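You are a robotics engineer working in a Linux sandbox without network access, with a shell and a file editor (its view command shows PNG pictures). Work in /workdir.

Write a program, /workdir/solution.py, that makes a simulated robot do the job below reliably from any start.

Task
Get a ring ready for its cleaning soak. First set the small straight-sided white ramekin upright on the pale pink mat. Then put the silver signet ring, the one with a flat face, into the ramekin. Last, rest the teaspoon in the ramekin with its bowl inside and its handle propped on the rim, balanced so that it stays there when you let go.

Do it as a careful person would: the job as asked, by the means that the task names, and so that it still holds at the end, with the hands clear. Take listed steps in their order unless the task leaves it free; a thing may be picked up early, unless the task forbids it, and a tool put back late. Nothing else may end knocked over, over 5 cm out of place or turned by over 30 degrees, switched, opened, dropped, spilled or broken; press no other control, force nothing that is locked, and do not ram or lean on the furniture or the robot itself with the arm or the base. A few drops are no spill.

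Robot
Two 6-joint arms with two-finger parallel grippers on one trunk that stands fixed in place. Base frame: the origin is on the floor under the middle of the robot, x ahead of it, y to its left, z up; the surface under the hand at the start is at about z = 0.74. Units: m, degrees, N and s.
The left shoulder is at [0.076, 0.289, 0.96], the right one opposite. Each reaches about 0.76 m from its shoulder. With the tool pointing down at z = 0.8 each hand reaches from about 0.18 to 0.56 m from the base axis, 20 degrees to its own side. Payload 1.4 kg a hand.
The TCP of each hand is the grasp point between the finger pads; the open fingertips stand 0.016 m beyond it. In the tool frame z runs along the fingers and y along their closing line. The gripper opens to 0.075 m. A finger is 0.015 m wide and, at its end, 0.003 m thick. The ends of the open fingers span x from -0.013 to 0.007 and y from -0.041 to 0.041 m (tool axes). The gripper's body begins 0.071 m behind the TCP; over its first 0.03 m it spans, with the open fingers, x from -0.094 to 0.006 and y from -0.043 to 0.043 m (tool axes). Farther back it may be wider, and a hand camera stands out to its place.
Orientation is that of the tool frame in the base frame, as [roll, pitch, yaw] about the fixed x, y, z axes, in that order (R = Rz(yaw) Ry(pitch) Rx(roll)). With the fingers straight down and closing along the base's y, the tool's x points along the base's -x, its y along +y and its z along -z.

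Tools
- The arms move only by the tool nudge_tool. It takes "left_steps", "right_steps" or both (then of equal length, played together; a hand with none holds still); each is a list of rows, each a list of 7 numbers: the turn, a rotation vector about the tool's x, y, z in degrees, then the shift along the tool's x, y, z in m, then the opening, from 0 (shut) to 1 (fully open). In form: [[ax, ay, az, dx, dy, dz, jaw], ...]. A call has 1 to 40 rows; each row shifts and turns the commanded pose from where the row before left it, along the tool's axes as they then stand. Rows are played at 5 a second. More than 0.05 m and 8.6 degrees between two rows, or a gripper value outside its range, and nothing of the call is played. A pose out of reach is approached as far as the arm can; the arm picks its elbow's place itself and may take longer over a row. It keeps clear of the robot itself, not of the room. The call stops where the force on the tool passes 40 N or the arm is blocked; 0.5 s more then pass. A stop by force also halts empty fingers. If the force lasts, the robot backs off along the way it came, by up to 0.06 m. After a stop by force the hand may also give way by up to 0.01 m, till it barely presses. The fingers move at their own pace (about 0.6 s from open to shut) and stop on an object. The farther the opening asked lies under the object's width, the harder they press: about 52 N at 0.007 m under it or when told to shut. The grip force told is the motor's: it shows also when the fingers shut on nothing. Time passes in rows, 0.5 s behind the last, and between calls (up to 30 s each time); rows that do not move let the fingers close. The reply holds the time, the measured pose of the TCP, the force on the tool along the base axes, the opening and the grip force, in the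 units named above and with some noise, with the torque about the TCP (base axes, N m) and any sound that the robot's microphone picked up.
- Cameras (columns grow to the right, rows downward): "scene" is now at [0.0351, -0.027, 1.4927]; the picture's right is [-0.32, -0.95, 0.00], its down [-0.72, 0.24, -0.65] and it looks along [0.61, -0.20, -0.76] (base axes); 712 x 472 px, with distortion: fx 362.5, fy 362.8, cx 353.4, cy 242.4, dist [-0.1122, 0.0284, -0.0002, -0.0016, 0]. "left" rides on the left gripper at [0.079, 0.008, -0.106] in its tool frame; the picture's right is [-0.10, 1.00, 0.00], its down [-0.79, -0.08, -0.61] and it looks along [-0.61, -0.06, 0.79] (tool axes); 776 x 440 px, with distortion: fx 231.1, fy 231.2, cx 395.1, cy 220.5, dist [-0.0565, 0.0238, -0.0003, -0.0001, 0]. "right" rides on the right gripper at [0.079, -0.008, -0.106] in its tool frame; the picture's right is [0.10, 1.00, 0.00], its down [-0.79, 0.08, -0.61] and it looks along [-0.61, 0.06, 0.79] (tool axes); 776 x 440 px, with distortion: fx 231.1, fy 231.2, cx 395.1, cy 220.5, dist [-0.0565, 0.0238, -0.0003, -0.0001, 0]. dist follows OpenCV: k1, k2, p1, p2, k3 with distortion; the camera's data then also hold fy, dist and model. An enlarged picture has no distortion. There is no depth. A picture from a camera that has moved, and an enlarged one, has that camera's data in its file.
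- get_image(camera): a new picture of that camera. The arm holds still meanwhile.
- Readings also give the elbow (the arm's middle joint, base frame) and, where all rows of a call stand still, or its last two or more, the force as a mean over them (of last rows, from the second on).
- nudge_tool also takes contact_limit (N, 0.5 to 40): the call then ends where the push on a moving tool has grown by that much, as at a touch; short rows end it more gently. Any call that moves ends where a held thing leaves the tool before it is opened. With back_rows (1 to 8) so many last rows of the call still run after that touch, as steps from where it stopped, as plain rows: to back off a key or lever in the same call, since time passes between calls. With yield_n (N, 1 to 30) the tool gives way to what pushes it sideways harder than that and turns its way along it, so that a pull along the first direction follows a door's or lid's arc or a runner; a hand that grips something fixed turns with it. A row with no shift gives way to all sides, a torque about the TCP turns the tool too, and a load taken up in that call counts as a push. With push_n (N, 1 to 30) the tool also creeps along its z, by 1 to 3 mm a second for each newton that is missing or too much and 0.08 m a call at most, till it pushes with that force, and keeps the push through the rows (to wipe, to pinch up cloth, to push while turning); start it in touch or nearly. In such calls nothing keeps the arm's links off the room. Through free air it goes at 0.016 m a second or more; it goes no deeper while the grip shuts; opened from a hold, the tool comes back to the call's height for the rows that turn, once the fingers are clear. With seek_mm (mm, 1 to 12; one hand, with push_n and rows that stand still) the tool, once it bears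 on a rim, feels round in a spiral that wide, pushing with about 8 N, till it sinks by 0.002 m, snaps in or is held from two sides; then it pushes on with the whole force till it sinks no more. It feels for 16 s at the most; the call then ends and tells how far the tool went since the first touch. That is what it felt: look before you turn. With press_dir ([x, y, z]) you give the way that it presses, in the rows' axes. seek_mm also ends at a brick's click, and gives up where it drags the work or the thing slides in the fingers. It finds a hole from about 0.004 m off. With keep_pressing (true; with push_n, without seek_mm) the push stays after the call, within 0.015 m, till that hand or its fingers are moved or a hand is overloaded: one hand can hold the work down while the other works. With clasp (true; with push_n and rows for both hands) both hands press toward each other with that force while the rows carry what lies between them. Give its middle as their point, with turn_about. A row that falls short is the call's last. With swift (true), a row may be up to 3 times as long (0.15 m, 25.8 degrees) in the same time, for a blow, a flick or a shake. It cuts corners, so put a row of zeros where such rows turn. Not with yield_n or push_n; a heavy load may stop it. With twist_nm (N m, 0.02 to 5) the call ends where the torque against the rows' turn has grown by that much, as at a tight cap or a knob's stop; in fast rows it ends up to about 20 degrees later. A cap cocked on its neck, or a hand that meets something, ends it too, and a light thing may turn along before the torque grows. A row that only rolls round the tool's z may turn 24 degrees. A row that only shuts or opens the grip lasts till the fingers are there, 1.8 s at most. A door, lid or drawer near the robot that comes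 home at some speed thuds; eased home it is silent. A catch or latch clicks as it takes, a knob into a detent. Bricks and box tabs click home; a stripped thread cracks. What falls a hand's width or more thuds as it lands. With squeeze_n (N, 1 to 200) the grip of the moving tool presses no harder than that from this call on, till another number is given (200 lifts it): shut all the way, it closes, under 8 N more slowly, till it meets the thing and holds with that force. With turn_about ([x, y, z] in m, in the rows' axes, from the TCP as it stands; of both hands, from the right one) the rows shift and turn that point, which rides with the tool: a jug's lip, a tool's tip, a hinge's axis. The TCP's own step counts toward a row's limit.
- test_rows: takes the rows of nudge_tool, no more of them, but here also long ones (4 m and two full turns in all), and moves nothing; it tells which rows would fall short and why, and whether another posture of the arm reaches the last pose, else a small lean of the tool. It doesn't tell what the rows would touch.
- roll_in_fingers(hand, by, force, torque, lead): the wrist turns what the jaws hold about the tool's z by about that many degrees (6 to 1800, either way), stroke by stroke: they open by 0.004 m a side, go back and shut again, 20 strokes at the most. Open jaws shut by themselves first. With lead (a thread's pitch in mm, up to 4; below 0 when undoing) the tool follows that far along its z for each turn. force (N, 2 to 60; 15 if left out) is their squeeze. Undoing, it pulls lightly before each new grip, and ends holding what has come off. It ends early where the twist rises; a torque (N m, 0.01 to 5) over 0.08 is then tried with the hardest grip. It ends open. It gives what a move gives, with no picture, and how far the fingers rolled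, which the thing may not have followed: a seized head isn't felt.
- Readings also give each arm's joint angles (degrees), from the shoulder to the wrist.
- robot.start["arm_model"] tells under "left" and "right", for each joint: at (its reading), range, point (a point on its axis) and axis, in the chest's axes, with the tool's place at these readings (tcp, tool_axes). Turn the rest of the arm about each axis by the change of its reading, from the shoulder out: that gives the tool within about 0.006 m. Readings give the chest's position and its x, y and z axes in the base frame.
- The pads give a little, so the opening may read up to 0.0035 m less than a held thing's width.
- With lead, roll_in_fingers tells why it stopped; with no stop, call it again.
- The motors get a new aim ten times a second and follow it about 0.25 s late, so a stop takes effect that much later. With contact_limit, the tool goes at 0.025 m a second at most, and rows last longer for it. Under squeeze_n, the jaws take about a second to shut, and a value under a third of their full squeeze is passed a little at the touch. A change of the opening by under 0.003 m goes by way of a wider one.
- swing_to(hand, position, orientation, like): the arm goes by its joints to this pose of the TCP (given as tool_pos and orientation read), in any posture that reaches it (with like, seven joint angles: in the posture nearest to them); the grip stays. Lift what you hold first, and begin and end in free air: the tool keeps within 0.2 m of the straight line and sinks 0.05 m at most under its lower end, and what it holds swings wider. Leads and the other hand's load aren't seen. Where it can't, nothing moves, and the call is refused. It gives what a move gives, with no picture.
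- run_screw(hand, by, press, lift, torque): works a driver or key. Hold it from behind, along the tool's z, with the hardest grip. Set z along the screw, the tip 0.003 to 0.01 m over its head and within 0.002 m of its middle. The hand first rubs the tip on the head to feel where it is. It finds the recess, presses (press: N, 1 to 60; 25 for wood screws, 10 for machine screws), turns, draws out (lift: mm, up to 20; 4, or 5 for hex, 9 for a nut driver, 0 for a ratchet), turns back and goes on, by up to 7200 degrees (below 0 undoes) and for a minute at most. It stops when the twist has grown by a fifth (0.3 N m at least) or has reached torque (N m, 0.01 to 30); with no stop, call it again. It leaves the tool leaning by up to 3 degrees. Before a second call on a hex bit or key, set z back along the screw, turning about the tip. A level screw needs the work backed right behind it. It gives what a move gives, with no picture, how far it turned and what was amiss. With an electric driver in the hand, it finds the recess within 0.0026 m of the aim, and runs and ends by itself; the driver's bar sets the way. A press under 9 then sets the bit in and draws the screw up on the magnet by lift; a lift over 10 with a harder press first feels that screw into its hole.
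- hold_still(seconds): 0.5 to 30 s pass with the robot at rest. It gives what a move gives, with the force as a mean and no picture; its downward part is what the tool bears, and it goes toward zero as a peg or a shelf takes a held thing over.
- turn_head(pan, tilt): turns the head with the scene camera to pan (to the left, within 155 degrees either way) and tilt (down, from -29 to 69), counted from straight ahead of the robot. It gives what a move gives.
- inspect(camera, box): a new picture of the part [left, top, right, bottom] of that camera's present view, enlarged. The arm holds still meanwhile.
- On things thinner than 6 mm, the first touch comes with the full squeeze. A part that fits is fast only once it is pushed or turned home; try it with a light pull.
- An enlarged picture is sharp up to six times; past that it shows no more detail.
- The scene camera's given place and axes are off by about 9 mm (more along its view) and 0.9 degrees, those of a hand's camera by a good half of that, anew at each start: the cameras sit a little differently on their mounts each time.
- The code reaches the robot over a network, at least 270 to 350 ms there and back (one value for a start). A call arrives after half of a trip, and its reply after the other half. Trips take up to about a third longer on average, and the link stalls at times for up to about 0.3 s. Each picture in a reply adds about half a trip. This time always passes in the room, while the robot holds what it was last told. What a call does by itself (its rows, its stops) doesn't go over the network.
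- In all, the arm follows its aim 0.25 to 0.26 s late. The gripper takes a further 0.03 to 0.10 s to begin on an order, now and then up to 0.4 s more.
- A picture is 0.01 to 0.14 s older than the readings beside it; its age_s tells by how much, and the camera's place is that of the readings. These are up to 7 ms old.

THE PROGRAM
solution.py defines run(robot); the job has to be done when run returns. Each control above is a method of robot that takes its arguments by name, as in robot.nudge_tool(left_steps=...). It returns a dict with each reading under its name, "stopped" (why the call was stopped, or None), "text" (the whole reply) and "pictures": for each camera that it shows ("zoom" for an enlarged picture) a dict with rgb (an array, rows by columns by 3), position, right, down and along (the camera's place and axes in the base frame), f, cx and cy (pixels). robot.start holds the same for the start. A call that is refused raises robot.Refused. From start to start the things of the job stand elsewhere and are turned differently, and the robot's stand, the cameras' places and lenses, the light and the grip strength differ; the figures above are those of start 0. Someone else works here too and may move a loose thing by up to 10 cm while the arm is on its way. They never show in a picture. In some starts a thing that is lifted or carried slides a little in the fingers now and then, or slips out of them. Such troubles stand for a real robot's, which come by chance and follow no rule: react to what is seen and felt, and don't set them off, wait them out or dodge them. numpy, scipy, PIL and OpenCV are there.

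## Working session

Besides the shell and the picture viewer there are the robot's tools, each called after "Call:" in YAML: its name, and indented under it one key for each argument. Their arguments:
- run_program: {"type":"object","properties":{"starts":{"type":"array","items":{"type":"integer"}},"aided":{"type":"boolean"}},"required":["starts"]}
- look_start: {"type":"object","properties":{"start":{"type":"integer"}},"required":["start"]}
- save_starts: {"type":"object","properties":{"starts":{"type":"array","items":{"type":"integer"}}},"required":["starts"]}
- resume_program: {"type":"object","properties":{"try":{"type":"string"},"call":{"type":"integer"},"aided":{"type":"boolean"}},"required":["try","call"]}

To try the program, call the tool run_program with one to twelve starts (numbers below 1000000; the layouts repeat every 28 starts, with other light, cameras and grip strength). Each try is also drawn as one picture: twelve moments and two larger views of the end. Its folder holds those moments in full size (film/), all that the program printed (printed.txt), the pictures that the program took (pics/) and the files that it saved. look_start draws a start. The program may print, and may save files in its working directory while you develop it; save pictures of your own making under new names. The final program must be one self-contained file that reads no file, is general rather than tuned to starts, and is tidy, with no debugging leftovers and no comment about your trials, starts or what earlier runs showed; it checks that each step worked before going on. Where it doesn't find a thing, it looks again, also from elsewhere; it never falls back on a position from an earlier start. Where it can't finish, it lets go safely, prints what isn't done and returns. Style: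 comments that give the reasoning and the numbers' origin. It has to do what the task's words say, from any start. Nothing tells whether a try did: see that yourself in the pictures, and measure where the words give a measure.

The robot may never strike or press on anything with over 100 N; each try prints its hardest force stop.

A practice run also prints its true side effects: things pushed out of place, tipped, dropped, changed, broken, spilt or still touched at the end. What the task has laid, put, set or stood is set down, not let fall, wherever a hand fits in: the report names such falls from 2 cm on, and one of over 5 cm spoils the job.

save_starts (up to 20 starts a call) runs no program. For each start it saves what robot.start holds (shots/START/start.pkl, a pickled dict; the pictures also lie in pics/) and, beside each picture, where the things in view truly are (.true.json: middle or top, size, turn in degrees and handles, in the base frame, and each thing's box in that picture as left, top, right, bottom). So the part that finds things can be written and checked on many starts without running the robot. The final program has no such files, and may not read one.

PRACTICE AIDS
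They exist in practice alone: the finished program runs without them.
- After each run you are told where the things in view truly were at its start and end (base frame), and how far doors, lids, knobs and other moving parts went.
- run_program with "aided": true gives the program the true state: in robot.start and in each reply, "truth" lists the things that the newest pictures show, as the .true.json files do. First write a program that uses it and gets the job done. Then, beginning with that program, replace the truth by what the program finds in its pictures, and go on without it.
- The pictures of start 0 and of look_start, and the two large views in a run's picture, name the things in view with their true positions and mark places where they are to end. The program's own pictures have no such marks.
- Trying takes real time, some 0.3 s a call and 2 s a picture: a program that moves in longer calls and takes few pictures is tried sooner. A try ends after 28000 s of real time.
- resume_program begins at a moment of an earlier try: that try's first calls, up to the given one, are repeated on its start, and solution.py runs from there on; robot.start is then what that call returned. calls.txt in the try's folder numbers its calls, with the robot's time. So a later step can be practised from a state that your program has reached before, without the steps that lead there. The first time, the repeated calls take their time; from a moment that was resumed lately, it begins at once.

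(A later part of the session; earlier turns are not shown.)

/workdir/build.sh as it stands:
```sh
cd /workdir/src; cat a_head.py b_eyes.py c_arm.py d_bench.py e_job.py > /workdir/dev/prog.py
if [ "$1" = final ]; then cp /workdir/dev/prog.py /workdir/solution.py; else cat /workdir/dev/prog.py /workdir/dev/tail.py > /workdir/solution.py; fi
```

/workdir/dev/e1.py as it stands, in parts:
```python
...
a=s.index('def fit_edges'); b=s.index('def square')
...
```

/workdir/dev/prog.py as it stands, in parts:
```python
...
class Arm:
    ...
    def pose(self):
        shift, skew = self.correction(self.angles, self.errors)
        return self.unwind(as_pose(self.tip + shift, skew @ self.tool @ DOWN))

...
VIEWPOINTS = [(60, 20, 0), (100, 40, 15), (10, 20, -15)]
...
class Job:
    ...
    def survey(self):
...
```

```bash
cd /workdir; cat src/e_job.py
```

```text
# ---------------------------------------------------------------- the things

def rated(holds, tilt, cost=0):
    """Hand poses in a thing's frame, with a seventh column of costs that favour this tilt and no lean."""
    return np.c_[holds, cost + np.abs(holds[:, 4] - tilt) / 15 + np.abs(holds[:, 5]) / 12]


def on_the_surface(holds):
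    """Lift holds so that the lowest corner of the slanted fingertips just meets the surface."""
    holds[:, 2] = -place(holds * [0, 0, 0, 1, 1, 1], finger_corners(0.005)[:, 0])[..., 2].min((1, 2))
    return holds


# The ramekin is as wide as the open jaws, so its wall is pinched, 21 mm deep. At 20 degrees
# of tilt the slanting finger is even about the vertical, and fits a round cup best.
RIM_HOLDS = compose(grid(0, 0, 0, range(0, 360, 15), 0, 0)[:, None],
                    grid(0, [-0.033, 0.033], 0.014, 0, [12, 20, 28], 0)).reshape(-1, 6)
# A tilted fingertip is low at its front corner only, and would ride over the ring's thin
# band elsewhere. So the hand stands forward by 1 mm for each 6 degrees of tilt.
RING_HOLDS = on_the_surface(np.concatenate(
    [compose(grid(0, 0, 0, range(0, 360, 15), 0, 0), np.array([tilt / 6000, 0, 0, 0, tilt, 0]))
     for tilt in range(-35, 41, 5)]))
# To be propped, the spoon is taken far enough back for the fingers to stay outside the rim,
# and with its bowl toward the camera.
PROP_HOLDS = on_the_surface(grid(0.064, 0, 0, 0, [-5, 0, 5, 10, 15], 0))
# To be fetched, it is taken from either end and with as much slant as the reach needs, best
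# where its handle arches highest. Further back the handle is too low for much lean.
NECK_HOLDS = on_the_surface(grid(0.050, 0, 0, [0, 180], range(-20, 41, 5), range(-30, 31, 6)))
TAIL_HOLDS = on_the_surface(grid([0.066, 0.082, 0.098], 0, 0, [0, 180], range(-20, 41, 5), [-6, 0, 6]))
# Shut fingers can slant further, and draw a spoon that is out of reach nearer by its bowl.
BOWL_HOLDS = raised(on_the_surface(grid(0, 0, 0, range(0, 360, 15), range(0, 41, 10), range(-50, 51, 10))), 0.002)

# holds: for the step itself; fetch_holds: for bringing it within the other arm's reach
# opening: of the jaws on the way down; widths: what they may read on it; squeeze: N
# top: its height where it is gripped; lift: how high it is carried over the mats
Thing = namedtuple('Thing', 'name shape holds fetch_holds opening widths squeeze top lift')
RAMEKIN = Thing('ramekin', RAMEKIN_SHAPE, rated(RIM_HOLDS, 20), rated(RIM_HOLDS, 20),
                0.030, (0.003, 0.015), 50, RIM, 0.020)
RING = Thing('ring', RING_SHAPE, rated(RING_HOLDS[np.abs(RING_HOLDS[:, 4] - 12) < 15], 5), rated(RING_HOLDS, 5),
             0.042, (0.018, 0.032), 25, 0.008, 0.018)
SPOON = Thing('spoon', SPOON_SHAPE, rated(PROP_HOLDS, 0),
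              np.r_[rated(NECK_HOLDS, 10), rated(TAIL_HOLDS, 10, 40 * (TAIL_HOLDS[:, 0] - 0.05))],
              0.026, (0.002, 0.012), 40, 0.012, 0.018)
FAR_SPOON = SPOON._replace(holds=rated(BOWL_HOLDS, 20), opening=0, widths=(-0.002, 0.003))

# The propped spoon in the ramekin's frame. Its bowl's tip is on the floor at the wall, as
# far from the handle's side as it can be, which keeps its weight inside the rim.
PROPPED = np.array([-0.005, 0, FLOOR + 0.004, 0, 19, 0])
# A spoon that has tipped over the rim, with its handle's end on the mat.
TIPPED = np.array([0.000, 0, 0.044, 0, -22, 0])

IMPOSSIBLE = 100                    # a cost
# The soft arm sags by up to 10 mm on its way. Over the ramekin, that leaves 10 mm above the rim
# and keeps any fall into it under 5 cm; it leaves 20 mm above the 40 mm high bead boxes.
RAMEKIN_LIFT, CLUTTER_LIFT = 0.046, 0.070
TRAVEL_HEIGHT, PARK_HEIGHT = 0.92, 0.955
# Ways to survey: the bearings at which the left and right arm are parked, and the head's
# pan beside the mats. The right arm stays turned inward, away from the tall stands beside it.
VIEWPOINTS = [(60, 20, 0), (100, 40, 15), (10, 20, -15)]


class Planner:
    """Chooses the arm, the hold and the exact goal for moving one thing."""

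    def __init__(self, job, thing, pose, ramekin):
        self.arms, self.bench, self.failed, self.thing, self.pose = job.arms, job.bench, job.failed, thing, pose
        self.ramekin = None if thing is RAMEKIN else ramekin
        self.any_room, self.high_room = self.bench.clearances(outline_of(thing.shape, pose), ramekin)

    def room(self, points, high_only=False):
        """How far points are from clutter and from the ramekin."""
        room = (self.high_room if high_only else self.any_room)(points)
        return room if self.ramekin is None else np.minimum(room, apart(points, self.ramekin) - RIM_OUTSIDE).clip(0)

    def effort(self, arm, hands, bend=22):
        """The cost of hand poses: strain on the arm, and nearness to clutter.

        An elbow bent by 22 degrees leaves 10 mm of reach for corrections, one bent by 40 leaves 30.
        """
        shape, hands = hands.shape[:-1], hands.reshape(-1, 6)
        angles, miss = arm.inverse(hands)
        leeway = np.minimum(angles - arm.limits[:, 0], arm.limits[:, 1] - angles).min(1)
        corners = finger_corners(self.thing.opening)
        tips = place(hands, corners[:, 0].reshape(-1, 3))
        body = place(hands, np.r_[corners[:, 2:].reshape(-1, 3), CAMERA_BOX])
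        height = body[..., 2] - TABLE
        # The plate under the robot's shoulders reaches to x = 0.17 at a height of 0.87 to 0.89.
        barred = ((miss > 0.001) | (leeway < 4) | (angles[:, 2] < bend) | (height < 0.004).any(1)
                  | ((body[..., 0] < 0.18) & (body[..., 2] < 0.91)).any(1))
        cost = IMPOSSIBLE * barred + np.maximum(45 - angles[:, 2], 0) / 12 + (angles[:, 5] / 100) ** 2
        cost += np.maximum(14 - leeway, 0) / 5
        cost += 4 * np.maximum(1 - self.room(tips) / 0.008, 0).max(1) * (hands[:, 2] < MAT + 0.01)
        cost += (np.where(height < 0.048, 8, 0.5) * np.maximum(1 - self.room(body, True) / 0.012, 0)).max(1)
        return cost.reshape(shape)

    def crowding(self, poses):
        """The cost of laying the thing at these poses: it wants 25 mm of bare mat all round."""
        outlines = outline_of(self.thing.shape, poses)[..., 0, :]
        return (3 * np.maximum(1 - self.room(outlines).min(-1) / 0.025, 0)
                + 6 * (self.bench.off_mats(outlines).max(-1) > 0))

    def route(self, holds, goals, goal_costs):
        """The cheapest (arm, hold, goal), or None."""
        best, least = None, IMPOSSIBLE
        for arm in self.arms:
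            hands = compose(self.pose, holds[:, :6])
            costs = holds[:, 6] + self.effort(arm, hands)
            for failed in self.failed:          # what has not worked is tried another way
                alike = np.abs(wrap(hands - failed)[:, 3:]).max(1) < 8
                costs += (apart(hands, failed) < 0.01) * np.where(alike, 1, 0.4)
            good = np.argsort(costs)[:min(30, (costs < IMPOSSIBLE).sum())]
            if len(good):
                total = costs[good, None] + goal_costs + self.effort(arm, compose(goals, holds[good, None, :6]), 40)
                i, j = np.unravel_index(total.argmin(), total.shape)
                if total[i, j] < least:
                    best, least = (arm, holds[good[i], :6], goals[j]), total[i, j]
        return best

    def lay_aside(self, destination):
        """A route to a bare spot from which the arm nearer the destination can do the step."""
        fetcher, finisher = nearer(self.arms, self.pose), nearer(self.arms, destination)
        spots = square(destination, 0.4, 0.02, MAT).reshape(-1, 3)
        spots = spots[(self.bench.off_mats(spots) < -0.02) & (self.room(spots) > 0.015)
                      & (apart(spots, finisher.shoulder) < 0.52) & (apart(spots, destination) > 0.1)]
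        poses = (np.c_[spots, 0 * spots][:, None] + grid(0, 0, 0, range(0, 360, 20), 0, 0)).reshape(-1, 6)
        costs = self.crowding(poses) + 10 * np.maximum(apart(poses, fetcher.shoulder) - 0.5, 0)
        keep = np.argsort(costs)[:1500]
        hold = self.thing.holds[self.thing.holds[:, 6].argmin(), :6]
        poses, costs = poses[keep], costs[keep] + self.effort(finisher, compose(poses[keep], hold))
        keep = np.argsort(costs)[:120]
        return self.route(self.thing.fetch_holds, poses[keep], costs[keep]) if len(keep) else None

    def carry_path(self, arm, hold, goal):
        """Hand poses on the way to the goal: low, so that a slip does no harm, and bent round high clutter."""
        start, end = arm.pose, arm.unwind(compose(goal, hold))
        share = np.linspace(0, 1, 5 + int(apart(start, end) / 0.02))[:, None]
        bends = np.array([0, 0.04, 0.08, 0.12])
        paths = start + share * (end - start) + np.sin(np.pi * share) * grid(-bends, 0, 0, 0, 0, 0)[:, None]
        load = np.r_[outline_of(self.thing.shape, invert(hold))[:, 0], finger_corners(0.02)[:, :3].reshape(-1, 3)]
        near = maximum_filter(self.high_room(place(paths, load)).min(-1) < 0.015, (1, 3))
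        barred = self.effort(arm, raised(paths, 0.03)) >= IMPOSSIBLE
        best = (near.sum(1) + 10 * barred.sum(1) + 20 * bends).argmin()
        hands, lift = paths[best], np.where(near[best], CLUTTER_LIFT, self.thing.lift)
        if self.ramekin is not None:
            close = apart(place(hands, load), self.ramekin).min(-1) < RIM_OUTSIDE + 0.03
            lift = np.where(maximum_filter(close, 3), np.maximum(lift, RAMEKIN_LIFT), lift)
        hands[:, 2] += lift
        return hands


# ---------------------------------------------------------------- the job

class Job:
    def __init__(self, robot):
        self.robot = robot
        self.arms = [Arm(robot, side) for side in ('left', 'right')]
        self.parked = {}                # the bearing at which each resting arm stands
        self.viewpoint, self.pan, self.head = 0, 0.0, None
        self.last_seen, self.mistaken, self.failed = {}, [], []
        self.bench, self.ring_inside = None, False
        self.undone = ['the ramekin is not on the pink mat', 'the ring is not in the ramekin',
                       'the spoon is not propped in the ramekin']

    # ---- looking

    def park(self, arm):
        """Fold an arm up beside its shoulder, out of the head camera's sight of the mats."""
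        angle = VIEWPOINTS[self.viewpoint][self.arms.index(arm)]
        if self.parked.get(arm.side) == angle:
            return
        if arm.pose[2] < TRAVEL_HEIGHT - 0.01:
            arm.move(self.over(arm, arm.pose), step=0.03)
        arm.jaw = 0.02
        arm.swing(compose(np.r_[arm.shoulder[:2], PARK_HEIGHT, angle, 0, 0], np.r_[0.125, np.zeros(5)]))
        arm.regain()
        self.parked[arm.side] = angle

    @staticmethod
    def over(arm, hand):
        """A pose at travel height on the way between the park and a pose at the bench."""
        inward = min(0.3, max(0, 1 - 0.36 / apart(hand, arm.shoulder)))
        return np.r_[hand[:2] + inward * (arm.shoulder - hand[:3])[:2], TRAVEL_HEIGHT, hand[3], hand[4:] / 2]

    def survey(self):
        for arm in self.arms:
            self.park(arm)
        for side_glance in (0, 0, 35, -35):
            head = self.pan + VIEWPOINTS[self.viewpoint][2] + side_glance
            if head != self.head:
                self.robot.turn_head(pan=float(head), tilt=62)      # takes in the bench from x = 0.1 on
                self.head = head
            bench = Bench(self.robot)
            if bench.trusted:
                break
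            self.pan = float(np.clip(bearing(bench.mats[:, :2].mean(0)), -60, 60))
        else:
            raise Setback('the mats are not to be seen')
        self.bench = bench
        for arm in self.arms:
            if not arm.located:
                arm.locate(View(self.robot.start['pictures'][arm.side]), arm.zero, bench.landmarks)

    def search(self, thing, view, spot):
        """The best fit of a thing that lies flat near the spot, as (lead over clutter's score, pose)."""
        chart, fits = Chart(view, spot, 0.26, MAT + thing.shape.level), []
        for pose, score in chart.anywhere(thing.shape, lambda points: self.bench.off_mats(points) < 0.35):
            doubts = sum(name == thing.name and apart(pose, other) < 0.02 for name, other in self.mistaken)
            fits.append((score - thing.shape.clutter - 0.04 * doubts, pose))
        lead, pose = max(fits, key=itemgetter(0), default=(0, None))
        if lead > 0:
            pose[2] = self.bench.level(pose)
            pose = chart.near(thing.shape, pose, 0.0045)[0]
        return lead, pose

    def look_down(self, spot):
        """A picture from the nearer hand, held high enough to clear everything on the mats."""
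        arm = nearer(self.arms, spot)
        outward = np.r_[arm.shoulder[:2], 0.88, np.clip(bearing(spot[:3] - arm.shoulder), -50, 50), 0, 0]
        distance = np.clip(apart(spot, arm.shoulder) + 0.05, 0.25, 0.44)
        try:
            self.reach(arm, compose(outward, np.r_[distance, np.zeros(5)]), FULL_OPENING)
            return arm.look(self.bench.landmarks)
        finally:
            self.park(arm)

    def find(self, thing):
        """Search the head camera's close-ups, from where the thing last was, and then with the hands'.

        Failing that, the next survey is from elsewhere.
        """
        first, best = self.last_seen.get(thing.name, self.bench.mats[0]), (0, None)
        for spot in self.bench.spots(first):
            if best[0] < 0.08:          # a narrow lead counts only if no other place has a better one
                best = max(best, self.search(thing, self.bench.close_up(spot, 3), spot), key=itemgetter(0))
        for spot in [first, *self.bench.mats]:
            if best[0] <= 0:
                best = self.search(thing, self.look_down(spot), spot)
        if best[0] <= 0:
            self.viewpoint = (self.viewpoint + 1) % len(VIEWPOINTS)
            raise Setback(f'the {thing.name} is not to be seen')
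        self.last_seen[thing.name] = best[1]
        return best[1]

    @staticmethod
    def ring_in(view, ramekin):
        chart = Chart(view, ramekin, 0.08, ramekin[2] + FLOOR)
        pose, score = chart.near(RING_SHAPE, raised(ramekin, FLOOR), 0.0195, ramekin)
        return score > RING_SHAPE.clutter and apart(pose, ramekin) < FLOOR_RADIUS - 0.008

    @staticmethod
    def spoon_at(view, ramekin):
        """The pose of a spoon that leans on the ramekin, inward or outward, or None."""
        chart, fits = Chart(view, ramekin, 0.2, ramekin[2] + RIM), []
        headings = ramekin + grid(0, 0, 0, range(0, 360, 3), 0, 0)[:, None]
        for usual, slides in ((PROPPED, np.arange(-0.002, 0.015, 0.002)), (TIPPED, np.arange(-0.006, 0.03, 0.002))):
            poses = compose(headings, usual + grid(slides, np.arange(-0.012, 0.013, 0.002), 0, 0, 0, 0))
            fits.append(chart.refine(SPOON_SHAPE, poses.reshape(-1, 6), ramekin))
        pose, score = max(fits, key=itemgetter(1))
        return pose if score > SPOON_SHAPE.least else None

    @staticmethod
    def confirm(view, thing, pose, reach, share=1):
        """The pose of a thing that should be within reach of this one, by its parts in sight.

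        A fit with only the given share of the usual score leaves the pose as it is.
        """
        chart = Chart(view, pose, 0.15, pose[2] + thing.shape.level)
        parts = [part for part in thing.shape.parts if chart.seen[chart.trace(place(pose, part[0]))[0]].mean() > 0.4]
        if parts:
            found, score = chart.near(thing.shape._replace(parts=parts), pose, reach)
            if score > thing.shape.least:
                return found
            if score < share * thing.shape.least:
                raise Setback(f'the {thing.name} is not where it was')
        return pose

    # ---- handling

    def reach(self, arm, hand, opening):
        self.parked.pop(arm.side, None)
        arm.jaw = opening
        arm.swing(self.over(arm, hand))
        arm.move(hand, step=0.025)

    @staticmethod
    def check_grip(arm, thing):
        if not thing.widths[0] < arm.opening < thing.widths[1]:
            raise Setback(f'the {thing.name} is not in the fingers')

    def pick_up(self, arm, thing, pose, hold):
        """Close in on the thing with a look from two heights, and grip it. Returns its pose."""
        def above(gap):
            return raised(compose(pose, hold), thing.top - hold[2] + gap)

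        self.reach(arm, above(0.05), FULL_OPENING)
        try:
            pose = self.confirm(arm.look(self.bench.landmarks), thing, pose, 0.018)
        except Setback:
            self.mistaken.append((thing.name, pose))
            raise
        arm.grip(thing.opening)
        arm.move(above(0.035), above(0.015), step=0.012)
        pose = self.confirm(arm.look(), thing, pose, 0.0045, 0.6)       # a view this low fits less well
        grip = compose(pose, hold)
        if thing is RAMEKIN:
            arm.move(above(0.004), grip, step=0.007)
        else:                           # only some millimetres high, so the fingertips go right down
            arm.touch_down(grip)
        # Of leaning fingers only the lower one is down, and it rises by this much as they close.
        rise, high = (thing.opening - 0.005) / 2 * abs(np.sin(np.radians(grip[5]))), arm.pose[2] - grip[2]
        if high > rise + 0.007:
            raise Setback(f'the fingers came down on something beside the {thing.name}')
        if rise > 0.0015:
            arm.jaw = 0.012
            arm.move(raised(grip, high - rise))
        arm.grip(0, squeeze_n=thing.squeeze)
        self.check_grip(arm, thing)
        return pose

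    def carry(self, arm, planner, hold, goal):
        arm.move(*planner.carry_path(arm, hold, goal))
        self.check_grip(arm, planner.thing)

    def set_down(self, arm, thing, hold, goal):
        arm.look(self.bench.landmarks)
        arm.touch_down(compose(goal, hold))
        arm.grip(thing.opening)

    def put_inside(self, arm, thing, hold, goal, ramekin):
        """Lower the ring or the spoon into the ramekin, as the hand's camera sees it, and let go."""
        view = arm.look(self.bench.landmarks)
        goal = goal + self.confirm(view, RAMEKIN, ramekin, 0.015) - ramekin
        if thing is RING:
            # At the rim the thickening fingers almost fill the ramekin. So it is they that are
            # centred in it, and they open by 3 mm a side only.
            hand = compose(goal, hold)
            hand[:2] += (goal[:3] - place(hand, finger_corners(arm.opening)[:, 2]).mean((0, 1)))[:2]
            arm.move(raised(hand, RIM), raised(hand, 0.018), step=0.007)
            arm.settle(hand)
            arm.nudge([0, 0, hand[2] + 0.001 - arm.pose[2]])
            arm.grip(arm.opening + 0.007)
            return
        # The bowl goes down 7 mm short of its place, clear of the wall, and moves up to that at the bottom.
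        home = compose(goal, self.spoon_hold(arm, view, hold))
        clear = home + np.r_[0.007 * frame(goal * [0, 0, 0, 1, 0, 0])[:, 0], 0, 0, 0]
        arm.move(raised(clear, RIM), raised(clear, 0.010), raised(home, 0.004), raised(home, -0.001), step=0.005)
        arm.grip(thing.opening)

    @staticmethod
    def spoon_hold(arm, view, hold):
        """How the spoon is held now. Between flat pads it can slide and droop, but hardly swerve."""
        slips = grid(np.arange(-0.012, 0.0121, 0.001), [-0.001, 0, 0.001], 0, range(-3, 4), range(-8, 25, 4), 0)
        poses = compose(arm.pose, compose(slips, invert(hold)))
        middle = poses.mean(0)
        scores = Chart(view, middle, 0.08, middle[2] + SPOON_SHAPE.level).score(HELD_SPOON_SHAPE, poses)
        # A droop looks much like a slide, and is the rarer of the two.
        best = (scores - 0.008 * np.abs(slips[:, 4]) - 3 * np.abs(slips[:, 0])).argmax()
        if scores[best] < HELD_SPOON_SHAPE.least:
            raise Setback('the spoon has shifted in the fingers')
        return compose(invert(poses[best]), arm.pose)

    def withdraw(self, arm, thing):
        """Let go of whatever may still be between the fingers, and rise straight up."""
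        if arm.jaw == 0:
            arm.grip(thing.opening)
        hand = arm.pose
        if hand[2] < MAT + 0.07:
            arm.move(raised(hand, 0.01), raised(hand, MAT + 0.075 - hand[2]), step=0.012)

    def draw_nearer(self, pose, ramekin):
        """Draw a spoon that lies far off 8 cm toward the nearer shoulder. False if that can't be done."""
        shoulder = nearer(self.arms, pose).shoulder
        planner, swerves = Planner(self, FAR_SPOON, pose, ramekin), np.arange(-40, 41, 20)
        ways = np.radians(bearing(shoulder - pose[:3]) + swerves)
        goals = pose + 0.08 * np.c_[np.cos(ways), np.sin(ways), np.zeros((len(ways), 4))]
        route = planner.route(FAR_SPOON.holds, goals, planner.crowding(goals) + np.abs(swerves) / 40)
        if not route or apart(shoulder, pose) < 0.58:           # nearer in, the finger would meet the mat
            return False
        arm, hold, goal = route
        self.failed.clear()
        try:
            self.pick_up(arm, FAR_SPOON, pose, hold)
            arm.move(compose(goal, hold), step=0.01)
        finally:
            self.withdraw(arm, FAR_SPOON)
        return True

    def transfer(self, thing, pose, goals, ramekin):
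        """Take a thing to one of the goals, or else within reach of the arm that can."""
        planner = Planner(self, thing, pose, ramekin)
        direct = goals is not None and planner.route(thing.holds, goals, 0)
        route = direct or planner.lay_aside(ramekin if goals is None else goals[0])
        if thing is SPOON and (not route or len(self.failed) > 1) and self.draw_nearer(pose, ramekin):
            return
        if not route:
            self.viewpoint = (self.viewpoint + 1) % len(VIEWPOINTS)
            raise Setback(f'no arm can get at the {thing.name}')
        arm, hold, goal = route
        try:
            self.failed.append(compose(pose, hold))
            pose = self.pick_up(arm, thing, pose, hold)
            self.last_seen[thing.name] = goal
            try:
                self.carry(arm, planner, hold, goal)
                if direct and thing is not RAMEKIN:
                    self.put_inside(arm, thing, hold, goal, ramekin)
                else:
                    self.set_down(arm, thing, hold, goal)
            except Setback:
                if arm.jaw == 0 and arm.opening > thing.widths[0]:      # still held: back where it lay
                    self.carry(arm, planner, hold, pose)
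                    self.set_down(arm, thing, hold, pose)
                    self.last_seen[thing.name] = pose
                raise
            self.failed.clear()
        finally:
            self.withdraw(arm, thing)

    # ---- deciding

    def place_for_ramekin(self, pose):
        """The barest place near the middle of the pink mat, a little toward the other mat if free."""
        blue, pink = self.bench.mats
        steps = np.arange(-0.04, 0.041, 0.01)
        places = np.r_[pink[:3], 0, 0, 0] + grid(steps, steps, 0, 0, 0, 0)
        wished = pink + 0.025 * (blue - pink) / apart(blue, pink)
        crowding = Planner(self, RAMEKIN, pose, pose).crowding(places)
        return places[(crowding + 30 * apart(places, wished)).argmin()]

    def next_step(self):
        """Survey the bench and do the first step that is not done. True once all are."""
        self.survey()
        all_ways = grid(0, 0, 0, range(0, 360, 15), 0, 0)
        ramekin = self.find(RAMEKIN)
        on_mat = beyond_mat(self.bench.mats[1], MAT_SIZES[1], ramekin[:3]) < -RIM_OUTSIDE - 0.03
        leaning = None
        if on_mat or self.ring_inside:
            view = self.bench.close_up(ramekin, 4)
            leaning = self.spoon_at(view, ramekin)
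            # The spoon's bowl may hide a ring that has been seen in there.
            self.ring_inside = self.ring_in(view, ramekin) or (self.ring_inside and leaning is not None)
        propped = leaning is not None and leaning[4] > 0
        done = [on_mat, self.ring_inside, propped]
        self.undone = [text for text, ok in zip(['the ramekin is not on the pink mat', 'the ring is not in the ramekin',
                                                 'the spoon is not propped in the ramekin'], done) if not ok]
        if all(done):
            return True
        if leaning is not None:
            self.transfer(SPOON, leaning, None, ramekin)
        elif not on_mat:
            self.transfer(RAMEKIN, ramekin, self.place_for_ramekin(ramekin) + all_ways, ramekin)
        elif not self.ring_inside:
            ring = self.find(RING)
            if apart(ring, ramekin) > RIM_INSIDE:
                self.transfer(RING, ring, raised(ramekin, FLOOR) + all_ways, ramekin)
            else:
                self.ring_inside = True
        else:
            self.transfer(SPOON, self.find(SPOON), compose(ramekin + all_ways, PROPPED), ramekin)
        return False


def run(robot):
    job = Job(robot)
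    for _ in range(20):                 # six rounds do when nothing goes wrong
        try:
            if job.next_step():
                print('Done: the ramekin is on the pink mat, with the ring in it and the spoon propped on its rim.')
                return
        except (Setback, robot.Refused) as trouble:
            print(f'Looking again, as {trouble}.')
    print('Not finished: ' + '; '.join(job.undone) + '.')
```

```bash
cd /workdir; cp -r src src_021; cat dev/tail.py; cat dev/ed.py; cat dev/spy.py; cat dev/tail_drag.py | head -40; ls runs | tail -30
```

```text
# ======== development tail: logging only ========
import sys as _sys
_sys.path.insert(0, '/workdir/dev')
import spy as _spy
run = _spy.wrap(globals())
_ROUNDS = 12
def sub(f,a,b):
    s=open('/workdir/src/'+f).read(); assert s.count(a)==1,(f,s.count(a),a); open('/workdir/src/'+f,'w').write(s.replace(a,b))
"""Logs what the program does (out.txt) and keeps its pictures (jpg + rec.pkl); changes nothing."""
import pickle, time, traceback, os, numpy as np, cv2
np.set_printoptions(precision=4, suppress=True, linewidth=200)
def fp(p): 
    return 'None' if p is None else '(%.1f %.1f %.1f | %.0f %.0f %.0f)' % (*(np.array(p[:3]) * 1e3), *p[3:6])
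def wrap(G):
    run0 = G['run']
    def run(robot):
        out = open('out.txt', 'w'); S = dict(t=0, n=0, truth={}, calls=0); rec = []; t0 = time.time(); os.makedirs('im', exist_ok=True)
        def log(*a): print('%5.0f c%d' % (S['t'], S['calls']), *a, file=out, flush=True)
        def keep(name, p):
            cv2.imwrite('im/%03d.jpg' % S['n'], p['rgb'][..., ::-1], [1, 97, cv2.IMWRITE_JPEG_SAMPLING_FACTOR, cv2.IMWRITE_JPEG_SAMPLING_FACTOR_444])
            rec.append(dict(n=S['n'], name=name, pic={k: v for k, v in p.items() if k != 'rgb'}, truth=dict(S['truth']))); S['n'] += 1
        def truth(r):
            for t in r.get('truth') or []:
                k = {'bead dish': 'ramekin', 'silver signet ring': 'ring', 'bead spoon': 'spoon'}.get(t['name'])
                if k:
                    v = (tuple(t['centre']), t.get('yaw'), t.get('tilt'))
                    if S['truth'].get(k) != v: log('      TRUE', k, *v)
                    S['truth'][k] = v
        class R:
            start, Refused = robot.start, robot.Refused
            def __getattr__(s, name):
                def f(**k):
                    S['calls'] += 1; r = getattr(robot, name)(**k); S['t'] = r.get('time', S['t']); S['last'] = r if 'left_tool_pos' in r else S.get('last'); truth(r)
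                    for c, p in (r.get('pictures') or {}).items(): log('  pic', S['n'], k.get('camera'), c if c == 'zoom' else ''); keep(k.get('camera', '') + ' ' + c, p)
                    for l in r['text'].split('\n'):
                        if 'sound' in l or 'short' in l or 'stopped' in l: log('  TEXT', l[:200])
                    return r
                return f
        truth(robot.start)
        def hook(cls, name, after, before=None):
            c = G[cls]; raw = c.__dict__[name]; static = isinstance(raw, staticmethod); f = raw.__func__ if static else raw
            def g(*a, **k):
                if before: before(*a, **k)
                try: r = f(*a, **k)
                except G['Setback'] as e:
                    if not getattr(e, 'logged', 0): log('  SETBACK in', name, e); e.logged = 1
                    raise
                after(r, *a, **k); return r
            setattr(c, name, staticmethod(g) if static else g)
        def moved(r, a, *goals, **k):
            e = a.pose - a.unwind(goals[-1]); log('  move', a.side, fp(a.pose), 'err', fp(e), 'F', S['last'][a.side + '_ft_force'], 'w', a.opening)
        hook('Arm', 'move', moved)
        hook('Arm', 'touch_down', lambda r, a, p: log('  touched', fp(a.pose), 'err', fp(a.pose - a.unwind(p)), 'F', S['last'][a.side + '_ft_force']))
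        hook('Arm', 'grip', lambda r, a, w, **k: log('  grip', round(w, 4), '->', a.opening, fp(a.pose)))
        fe = G['fit_edges']
        def fit_edges(*a): r = fe(*a); S['fit'] = int(r[2].sum()); return r
        G['fit_edges'] = fit_edges
        def located(r, a, v, q, m):
            sh, sk = a.correction(q, a.errors)
            m is None or log('  locate', a.side, S['fit'], 'shift', (sh * 1e3).round(1), 'skew', G['turn_vector'](sk).round(1))
            if rec: rec[-1].setdefault('cam', (v.position, v.axes, a.pose, a.opening, m, a.lens + a.lens_error, a.lens_axes))
        hook('Arm', 'locate', located)
        def benched(r, b, *a):
            log('BENCH', S['fit'], fp(b.mats[0]), fp(b.mats[1])); rec[-1]['cam'] = (b.view.position, b.view.axes, b.mats)
        hook('Bench', '__init__', benched)
        def closed(r, b, *a): rec[-1].setdefault('cam', (r.position, r.axes, b.mats))
        hook('Bench', 'close_up', closed)
        nm = lambda sh: 'ramekin' if sh.level > .02 else 'ring' if sh.round else 'spoon%d' % len(sh.parts)
        def anyw(r, c, sh, *a): S['any'] = 0; log('  anywhere', nm(sh), *['%.2f %s' % (q, fp(p)) for p, q in sorted(r, key=lambda f: -f[1])[:2]])
        hook('Chart', 'anywhere', anyw, lambda *a: S.update(any=1))
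        def refined(r, c, sh, *a):
            if not S.get('any'): log('  fit', nm(sh), '%.2f' % r[1], fp(r[0])); rec[-1].setdefault('fits', []).append((nm(sh), r[0].copy(), r[1], G['place'](r[0], np.concatenate([p[:, 0] for p, _ in sh.parts]))))
        def rin(*a): S['depth'] = 1
        def rout(r, *a): S['depth'] = 0; refined(r, *a)
        hook('Chart', 'refine', rout, rin)
        hook('Chart', 'best', lambda r, *a: S.get('depth') or refined(r, *a))
        def held(r, a, v, h):
            log('  HOLD', fp(r)); p = G['compose'](a.pose, G['invert'](r)); rec[-1].setdefault('fits', []).append(('spoon1', p, 0, G['place'](p, G['HELD_SPOON_SHAPE'].parts[0][0][:, 0])))
        hook('Job', 'spoon_hold', held)
        hook('Arm', 'settle', lambda r, a, p: log('  settled err', fp(a.pose - a.unwind(p))))
        hook('Planner', 'carry_path', lambda r, *a: log('  PATH bend', round((np.linspace(r[0], r[-1], len(r)) - r)[:, 0].max(), 2), 'z', *(r[:, 2] * 1e3 - 744).round().astype(int)))
        hook('Planner', 'route', lambda r, p, *a: log('  ROUTE', p.thing.name, 'None' if r is None else (r[0].side, 'hold', fp(r[1]), 'goal', fp(r[2]))))
        hook('Job', 'transfer', lambda *a: None, lambda j, th, pose, *a: log('TRANSFER', th.name, fp(pose)))
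        hook('Job', 'draw_nearer', lambda r, *a: log('DRAG', r))
        for n in ('confirm', 'pick_up', 'carry'): hook('Job', n, lambda *a: None)
        def count(j):
            S['rounds'] = S.get('rounds', 0) + 1
            if S['rounds'] > G.get('_ROUNDS', 99): raise RuntimeError('round limit of the trial')
        hook('Job', 'next_step', lambda r, j: log('STEP', r, len(j.undone)), count)
        try: run0(R())
        except Exception: log(traceback.format_exc()); print('CRASH', traceback.format_exc()[-600:])
        log('END real %.0f s' % (time.time() - t0)); pickle.dump(rec, open('rec.pkl', 'wb'))
    return run

# ======== experiment: drag, then tail holds ========
def run(robot):
    global SPOON
    job = Job(robot)
    lay = Planner.lay_aside
    full = SPOON
    for k in range(4):
        try:
            job.survey(); ram = job.find(RAMEKIN); sp = job.find(SPOON)
            if k == 3: break
            if k == 0:
                Planner.lay_aside = lambda *a: None
            else:
                Planner.lay_aside = lay
                SPOON = full._replace(fetch_holds=rated(TAIL_HOLDS[(TAIL_HOLDS[:, 0] > (0.09 if k == 1 else 0.08)) & (TAIL_HOLDS[:, 5] == 0)], 40))
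            job.transfer(SPOON, sp, None, ram)
        except (Setback, robot.Refused) as e:
            print(k, e)
016_start9
017_start0
017_start1
017_start10
017_start11
017_start12
017_start2
017_start3
017_start4
017_start5
017_start6
017_start7
017_start8
018_start24
018_start3
018_start5
018_start6
019_start0
019_start17
019_start2
019_start5
020_start0
020_start26
020_start5
021_start17
021_start2
021_start20
021_start23
021_start3
021_start8
```

```bash
cd /workdir; cat > dev/tail_park.py <<'EOF'

# ======== experiment: park bearings ========
def run(robot):
    job = Job(robot)
    print(job.arms[1].limits.round().tolist())
    for k, v in enumerate([(60, 20, 0), (60, 40, 0), (60, 60, 0), (60, 80, 0)]):
        VIEWPOINTS[0] = v
        try:
            job.survey()
            print(v, job.arms[1].pose.round(3), job.arms[1].angles.round())
        except (Setback, robot.Refused) as e:
            print(k, e)
EOF
bash build.sh; cat dev/prog.py dev/tail_park.py dev/tail.py > solution.py; cat dev/show.py
```

```text
# usage: show.py run n1 n2 ... : crops with fits
import sys; sys.path.insert(0,'/workdir/dev')
from off import *
run=sys.argv[1]; R=load(run); ims=[];lab=[]
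for a in sys.argv[2:]:
    bare=a.endswith('b'); r=R[int(a.rstrip('b'))]; v=view(run,r); f=r.get('fits',[])
    if not f: ims.append(cv2.copyMakeBorder(v.rgb.astype(np.uint8),0,v.rgb.shape[1]-v.rgb.shape[0],0,0,0)); lab.append(a); continue
    pts=np.concatenate([x[3] for x in f]); px=v.project(pts); c=pts.mean(0)
    half=max(np.abs(px-v.project(c)).max()*1.15,45)
    ims.append(crop(v,c,half,[] if bare else [x[3] for x in f])); lab.append(a+' '+' '.join('%s %.2f'%(x[0],x[2]) for x in f))
mont(ims,'a',min(3,len(ims)),450,lab)
```

Call:
run_program:
  starts: [17,13]
  aided: true

```text
start 17: the program ran to its end; ended at 41 s after 24 calls; force stops 0; side effects: none; picture: runs/022_start17/film.png
truly, at the start (base frame, m): bead dish middle [0.412, -0.034, 0.761], turned -164.0 degrees; pink bead mat middle [0.388, -0.298, 0.742], turned 88.0 degrees; silver signet ring middle [0.374, 0.078, 0.748], turned 101.0 degrees; bead spoon middle [0.662, 0.095, 0.747], turned -171.0 degrees; long ruler middle [0.32, 0.068, 0.745], turned 95.0 degrees; blue bead mat middle [0.358, 0.068, 0.742], turned 89.0 degrees; spring bead stopper middle [0.417, 0.15, 0.749], turned 90.0 degrees; short ruler middle [0.3, -0.286, 0.745], turned 88.0 degrees; silver loop earring middle [0.403, -0.457, 1.122], turned 90.0 degrees; spring bead stopper middle [0.417, 0.21, 0.749], turned 90.0 degrees; silver disc earring middle [0.369, -0.509, 1.134], turned 90.0 degrees; wire script pendant middle [0.366, -0.531, 1.108], turned 90.0 degrees; beaded tassel earring middle [0.341, -0.561, 0.832], turned 90.0 degrees
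truly, at the end (base frame, m): bead dish middle [0.412, -0.034, 0.761], turned -164.0 degrees; pink bead mat middle [0.388, -0.298, 0.742], turned 88.0 degrees; silver signet ring middle [0.374, 0.078, 0.748], turned 101.0 degrees; bead spoon middle [0.662, 0.095, 0.747], turned -171.0 degrees; short ruler middle [0.3, -0.286, 0.745], turned 88.0 degrees; measuring jug middle [0.46, 0.54, 0.812], turned 30.0 degrees; long ruler middle [0.32, 0.068, 0.745], turned 95.0 degrees; spring bead stopper middle [0.417, 0.21, 0.749], turned 90.0 degrees; blue bead mat middle [0.358, 0.068, 0.742], turned 89.0 degrees; ultrasonic cleaner cord middle [0.289, 0.765, 0.755]; spring bead stopper middle [0.417, 0.15, 0.749], turned 90.0 degrees
truly, parts that move: rear top drawer slides from 0 (shut) to 305 (open) mm: 0 at the start, 0 to 0 on the way, 0 at the end
[[-148.0, 173.0], [-88.0, 118.0], [2.0, 175.0], [-88.0, 88.0], [2.0, 178.0], [-118.0, 118.0]]
(60, 20, 0) [ 0.18  -0.256  0.956 19.997  2.126  0.324] [ 20. -23. 125.  78.  90.  -0.]
1 the mats are not to be seen
2 the mats are not to be seen
(60, 80, 0) [ 0.081 -0.179  0.954 80.085 -0.569 -0.102] [ 79. -22. 125.  79.  90.  -1.]

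start 13: the program ran to its end; ended at 18 s after 10 calls; force stops 0; side effects: none; picture: runs/022_start13/film.png
truly, at the start (base frame, m): bead dish middle [0.447, 0.034, 0.761], turned -153.0 degrees; pink bead mat middle [0.438, -0.198, 0.742], turned 88.0 degrees; silver signet ring middle [0.427, 0.121, 0.748], turned 143.0 degrees; bead spoon middle [0.602, 0.178, 0.747], turned -140.0 degrees; long ruler middle [0.37, 0.168, 0.745], turned 95.0 degrees; short ruler middle [0.35, -0.186, 0.745], turned 88.0 degrees; blue bead mat middle [0.408, 0.168, 0.742], turned 89.0 degrees; spring bead stopper middle [0.467, 0.25, 0.749], turned 90.0 degrees; silver loop earring middle [0.453, -0.357, 1.122], turned 90.0 degrees; spring bead stopper middle [0.467, 0.31, 0.749], turned 90.0 degrees; silver disc earring middle [0.419, -0.409, 1.134], turned 90.0 degrees; wire script pendant middle [0.416, -0.431, 1.108], turned 90.0 degrees; beaded tassel earring middle [0.391, -0.461, 0.832], turned 90.0 degrees; branch earring stand middle [0.382, -0.437, 0.966], turned 90.0 degrees; rear top drawer middle [0.426, -0.299, 0.609], slid to 0.0 (shut 0.0, open 0.305)
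truly, at the end (base frame, m): bead dish middle [0.447, 0.034, 0.761], turned -153.0 degrees; pink bead mat middle [0.438, -0.198, 0.742], turned 88.0 degrees; silver signet ring middle [0.427, 0.121, 0.748], turned 143.0 degrees; bead spoon middle [0.602, 0.178, 0.747], turned -140.0 degrees; short ruler middle [0.35, -0.186, 0.745], turned 88.0 degrees; long ruler middle [0.37, 0.168, 0.745], turned 95.0 degrees; spring bead stopper middle [0.467, 0.31, 0.749], turned 90.0 degrees; blue bead mat middle [0.408, 0.168, 0.742], turned 89.0 degrees; spring bead stopper middle [0.467, 0.25, 0.749], turned 90.0 degrees; silver loop earring middle [0.453, -0.357, 1.122], turned 90.0 degrees
truly, parts that move: rear top drawer slides from 0 (shut) to 305 (open) mm: 0 at the start, 0 to 0 on the way, 0 at the end; red link turns from 0 (shut) to 75 (open) degrees: 0 at the start, 0 to 0 on the way, 0 at the end; red link turns from 0 (shut) to 75 (open) degrees: 0 at the start, 0 to 0 on the way, 0 at the end
[[-148.0, 173.0], [-88.0, 118.0], [2.0, 175.0], [-88.0, 88.0], [2.0, 178.0], [-118.0, 118.0]]
(60, 20, 0) [ 0.189 -0.262  0.956 23.367 -2.102 -2.276] [ 20. -23. 125.  78.  90.  -0.]
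(60, 40, 0) [ 0.155 -0.219  0.955 39.677  0.233  0.226] [ 42. -28. 127.  78.  88.   5.]
(60, 60, 0) [ 0.122 -0.191  0.954 59.778 -0.186 -0.123] [ 64. -26. 126.  78.  88.   8.]
(60, 80, 0) [ 0.082 -0.176  0.953 79.672 -0.434  0.163] [ 85. -25. 126.  77.  88.   8.]
```

```bash
cd /workdir; cat runs/022_start17/out.txt | cut -c1-150; python3 - <<'EOF'
import cv2, numpy as np, glob
f=sorted(glob.glob('runs/022_start17/im/*.jpg')); g=sorted(glob.glob('runs/022_start13/im/*.jpg'))
print(len(f),len(g))
ims=[cv2.imread(x) for x in [f[0],f[1],f[5],f[-1]]+g[:4]]
ims=[cv2.resize(i,(475,315)) for i in ims]
cv2.imwrite('v/a.jpg',np.vstack([np.hstack(ims[:4]),np.hstack(ims[4:])]))
EOF
```

```text
    0 c0       TRUE ramekin (0.412, -0.034, 0.761) -164.0 0
    0 c0       TRUE ring (0.374, 0.078, 0.748) 101.0 0
    0 c0       TRUE spoon (0.662, 0.095, 0.747) -171.0 0
    4 c1   move left (123.4 407.5 956.3 | 60 0 -0) err (0.9 -0.8 1.3 | 0 0 -0) F [2.8, 0.4, 2.7] w 0.02
    6 c2   move right (178.1 -257.5 955.4 | 20 0 0) err (0.6 -0.2 0.4 | -0 0 0) F [2.4, 1.3, 3.0] w 0.0207
    8 c4   pic 0 scene 
    8 c4 BENCH 308 (359.2 65.5 744.0 | 89 0 0) (386.8 -300.0 744.0 | 88 0 0)
    8 c4   locate left 278 shift [ 3.3  0.  -0.3] skew [ 0.8 -0.8  1.7]
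    8 c4   locate right 291 shift [1.  1.8 1.4] skew [ 1.  -1.4  0.1]
   11 c5   move right (154.7 -220.6 953.6 | 41 -0 -0) err (-1.0 -1.0 -1.4 | 1 -0 -0) F [-1.0, -1.9, -0.4] w 0.0207
   11 c6   pic 1 scene 
   11 c6 BENCH 193 (359.1 62.4 744.0 | 89 0 0) (172.0 -560.0 744.0 | 165 0 0)
   14 c8   pic 2 scene 
   14 c8 BENCH 196 (358.1 60.6 744.0 | 89 0 0) (192.0 -564.0 744.0 | -0 0 0)
   17 c10   pic 3 scene 
   17 c10 BENCH 196 (358.1 58.9 744.0 | 89 0 0) (183.8 -549.6 744.0 | 1 0 0)
   21 c12   pic 4 scene 
   21 c12 BENCH 122 (356.2 58.3 744.0 | 89 0 0) (680.1 -348.1 744.0 | 34 0 0)
   24 c13   move right (121.3 -192.5 955.5 | 60 0 0) err (-1.2 -0.7 0.5 | 0 0 0) F [0.1, -4.4, -1.8] w 0.0207
   26 c15   pic 5 scene 
   26 c15 BENCH 208 (359.1 58.1 744.0 | 89 0 0) (319.8 -520.5 744.0 | 79 0 0)
   29 c17   pic 6 scene 
   29 c17 BENCH 176 (357.3 58.8 744.0 | 89 0 0) (151.9 -553.0 744.0 | 0 0 0)
   32 c19   pic 7 scene 
   32 c19 BENCH 217 (360.8 63.3 744.0 | 89 0 0) (310.6 -554.7 744.0 | 78 0 0)
   35 c21   pic 8 scene 
   35 c21 BENCH 83 (354.5 55.4 744.0 | 89 0 0) (136.0 -564.0 744.0 | -0 0 0)
   38 c22   move right (81.1 -179.0 953.7 | 80 -1 -0) err (-0.6 -2.1 -1.3 | 0 -1 -0) F [2.7, -0.9, 0.3] w 0.0207
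   40 c24   pic 9 scene 
   40 c24 BENCH 312 (359.7 65.4 744.0 | 89 0 0) (387.8 -300.0 744.0 | 88 0 0)
   40 c24 END real 84 s
10 4
```

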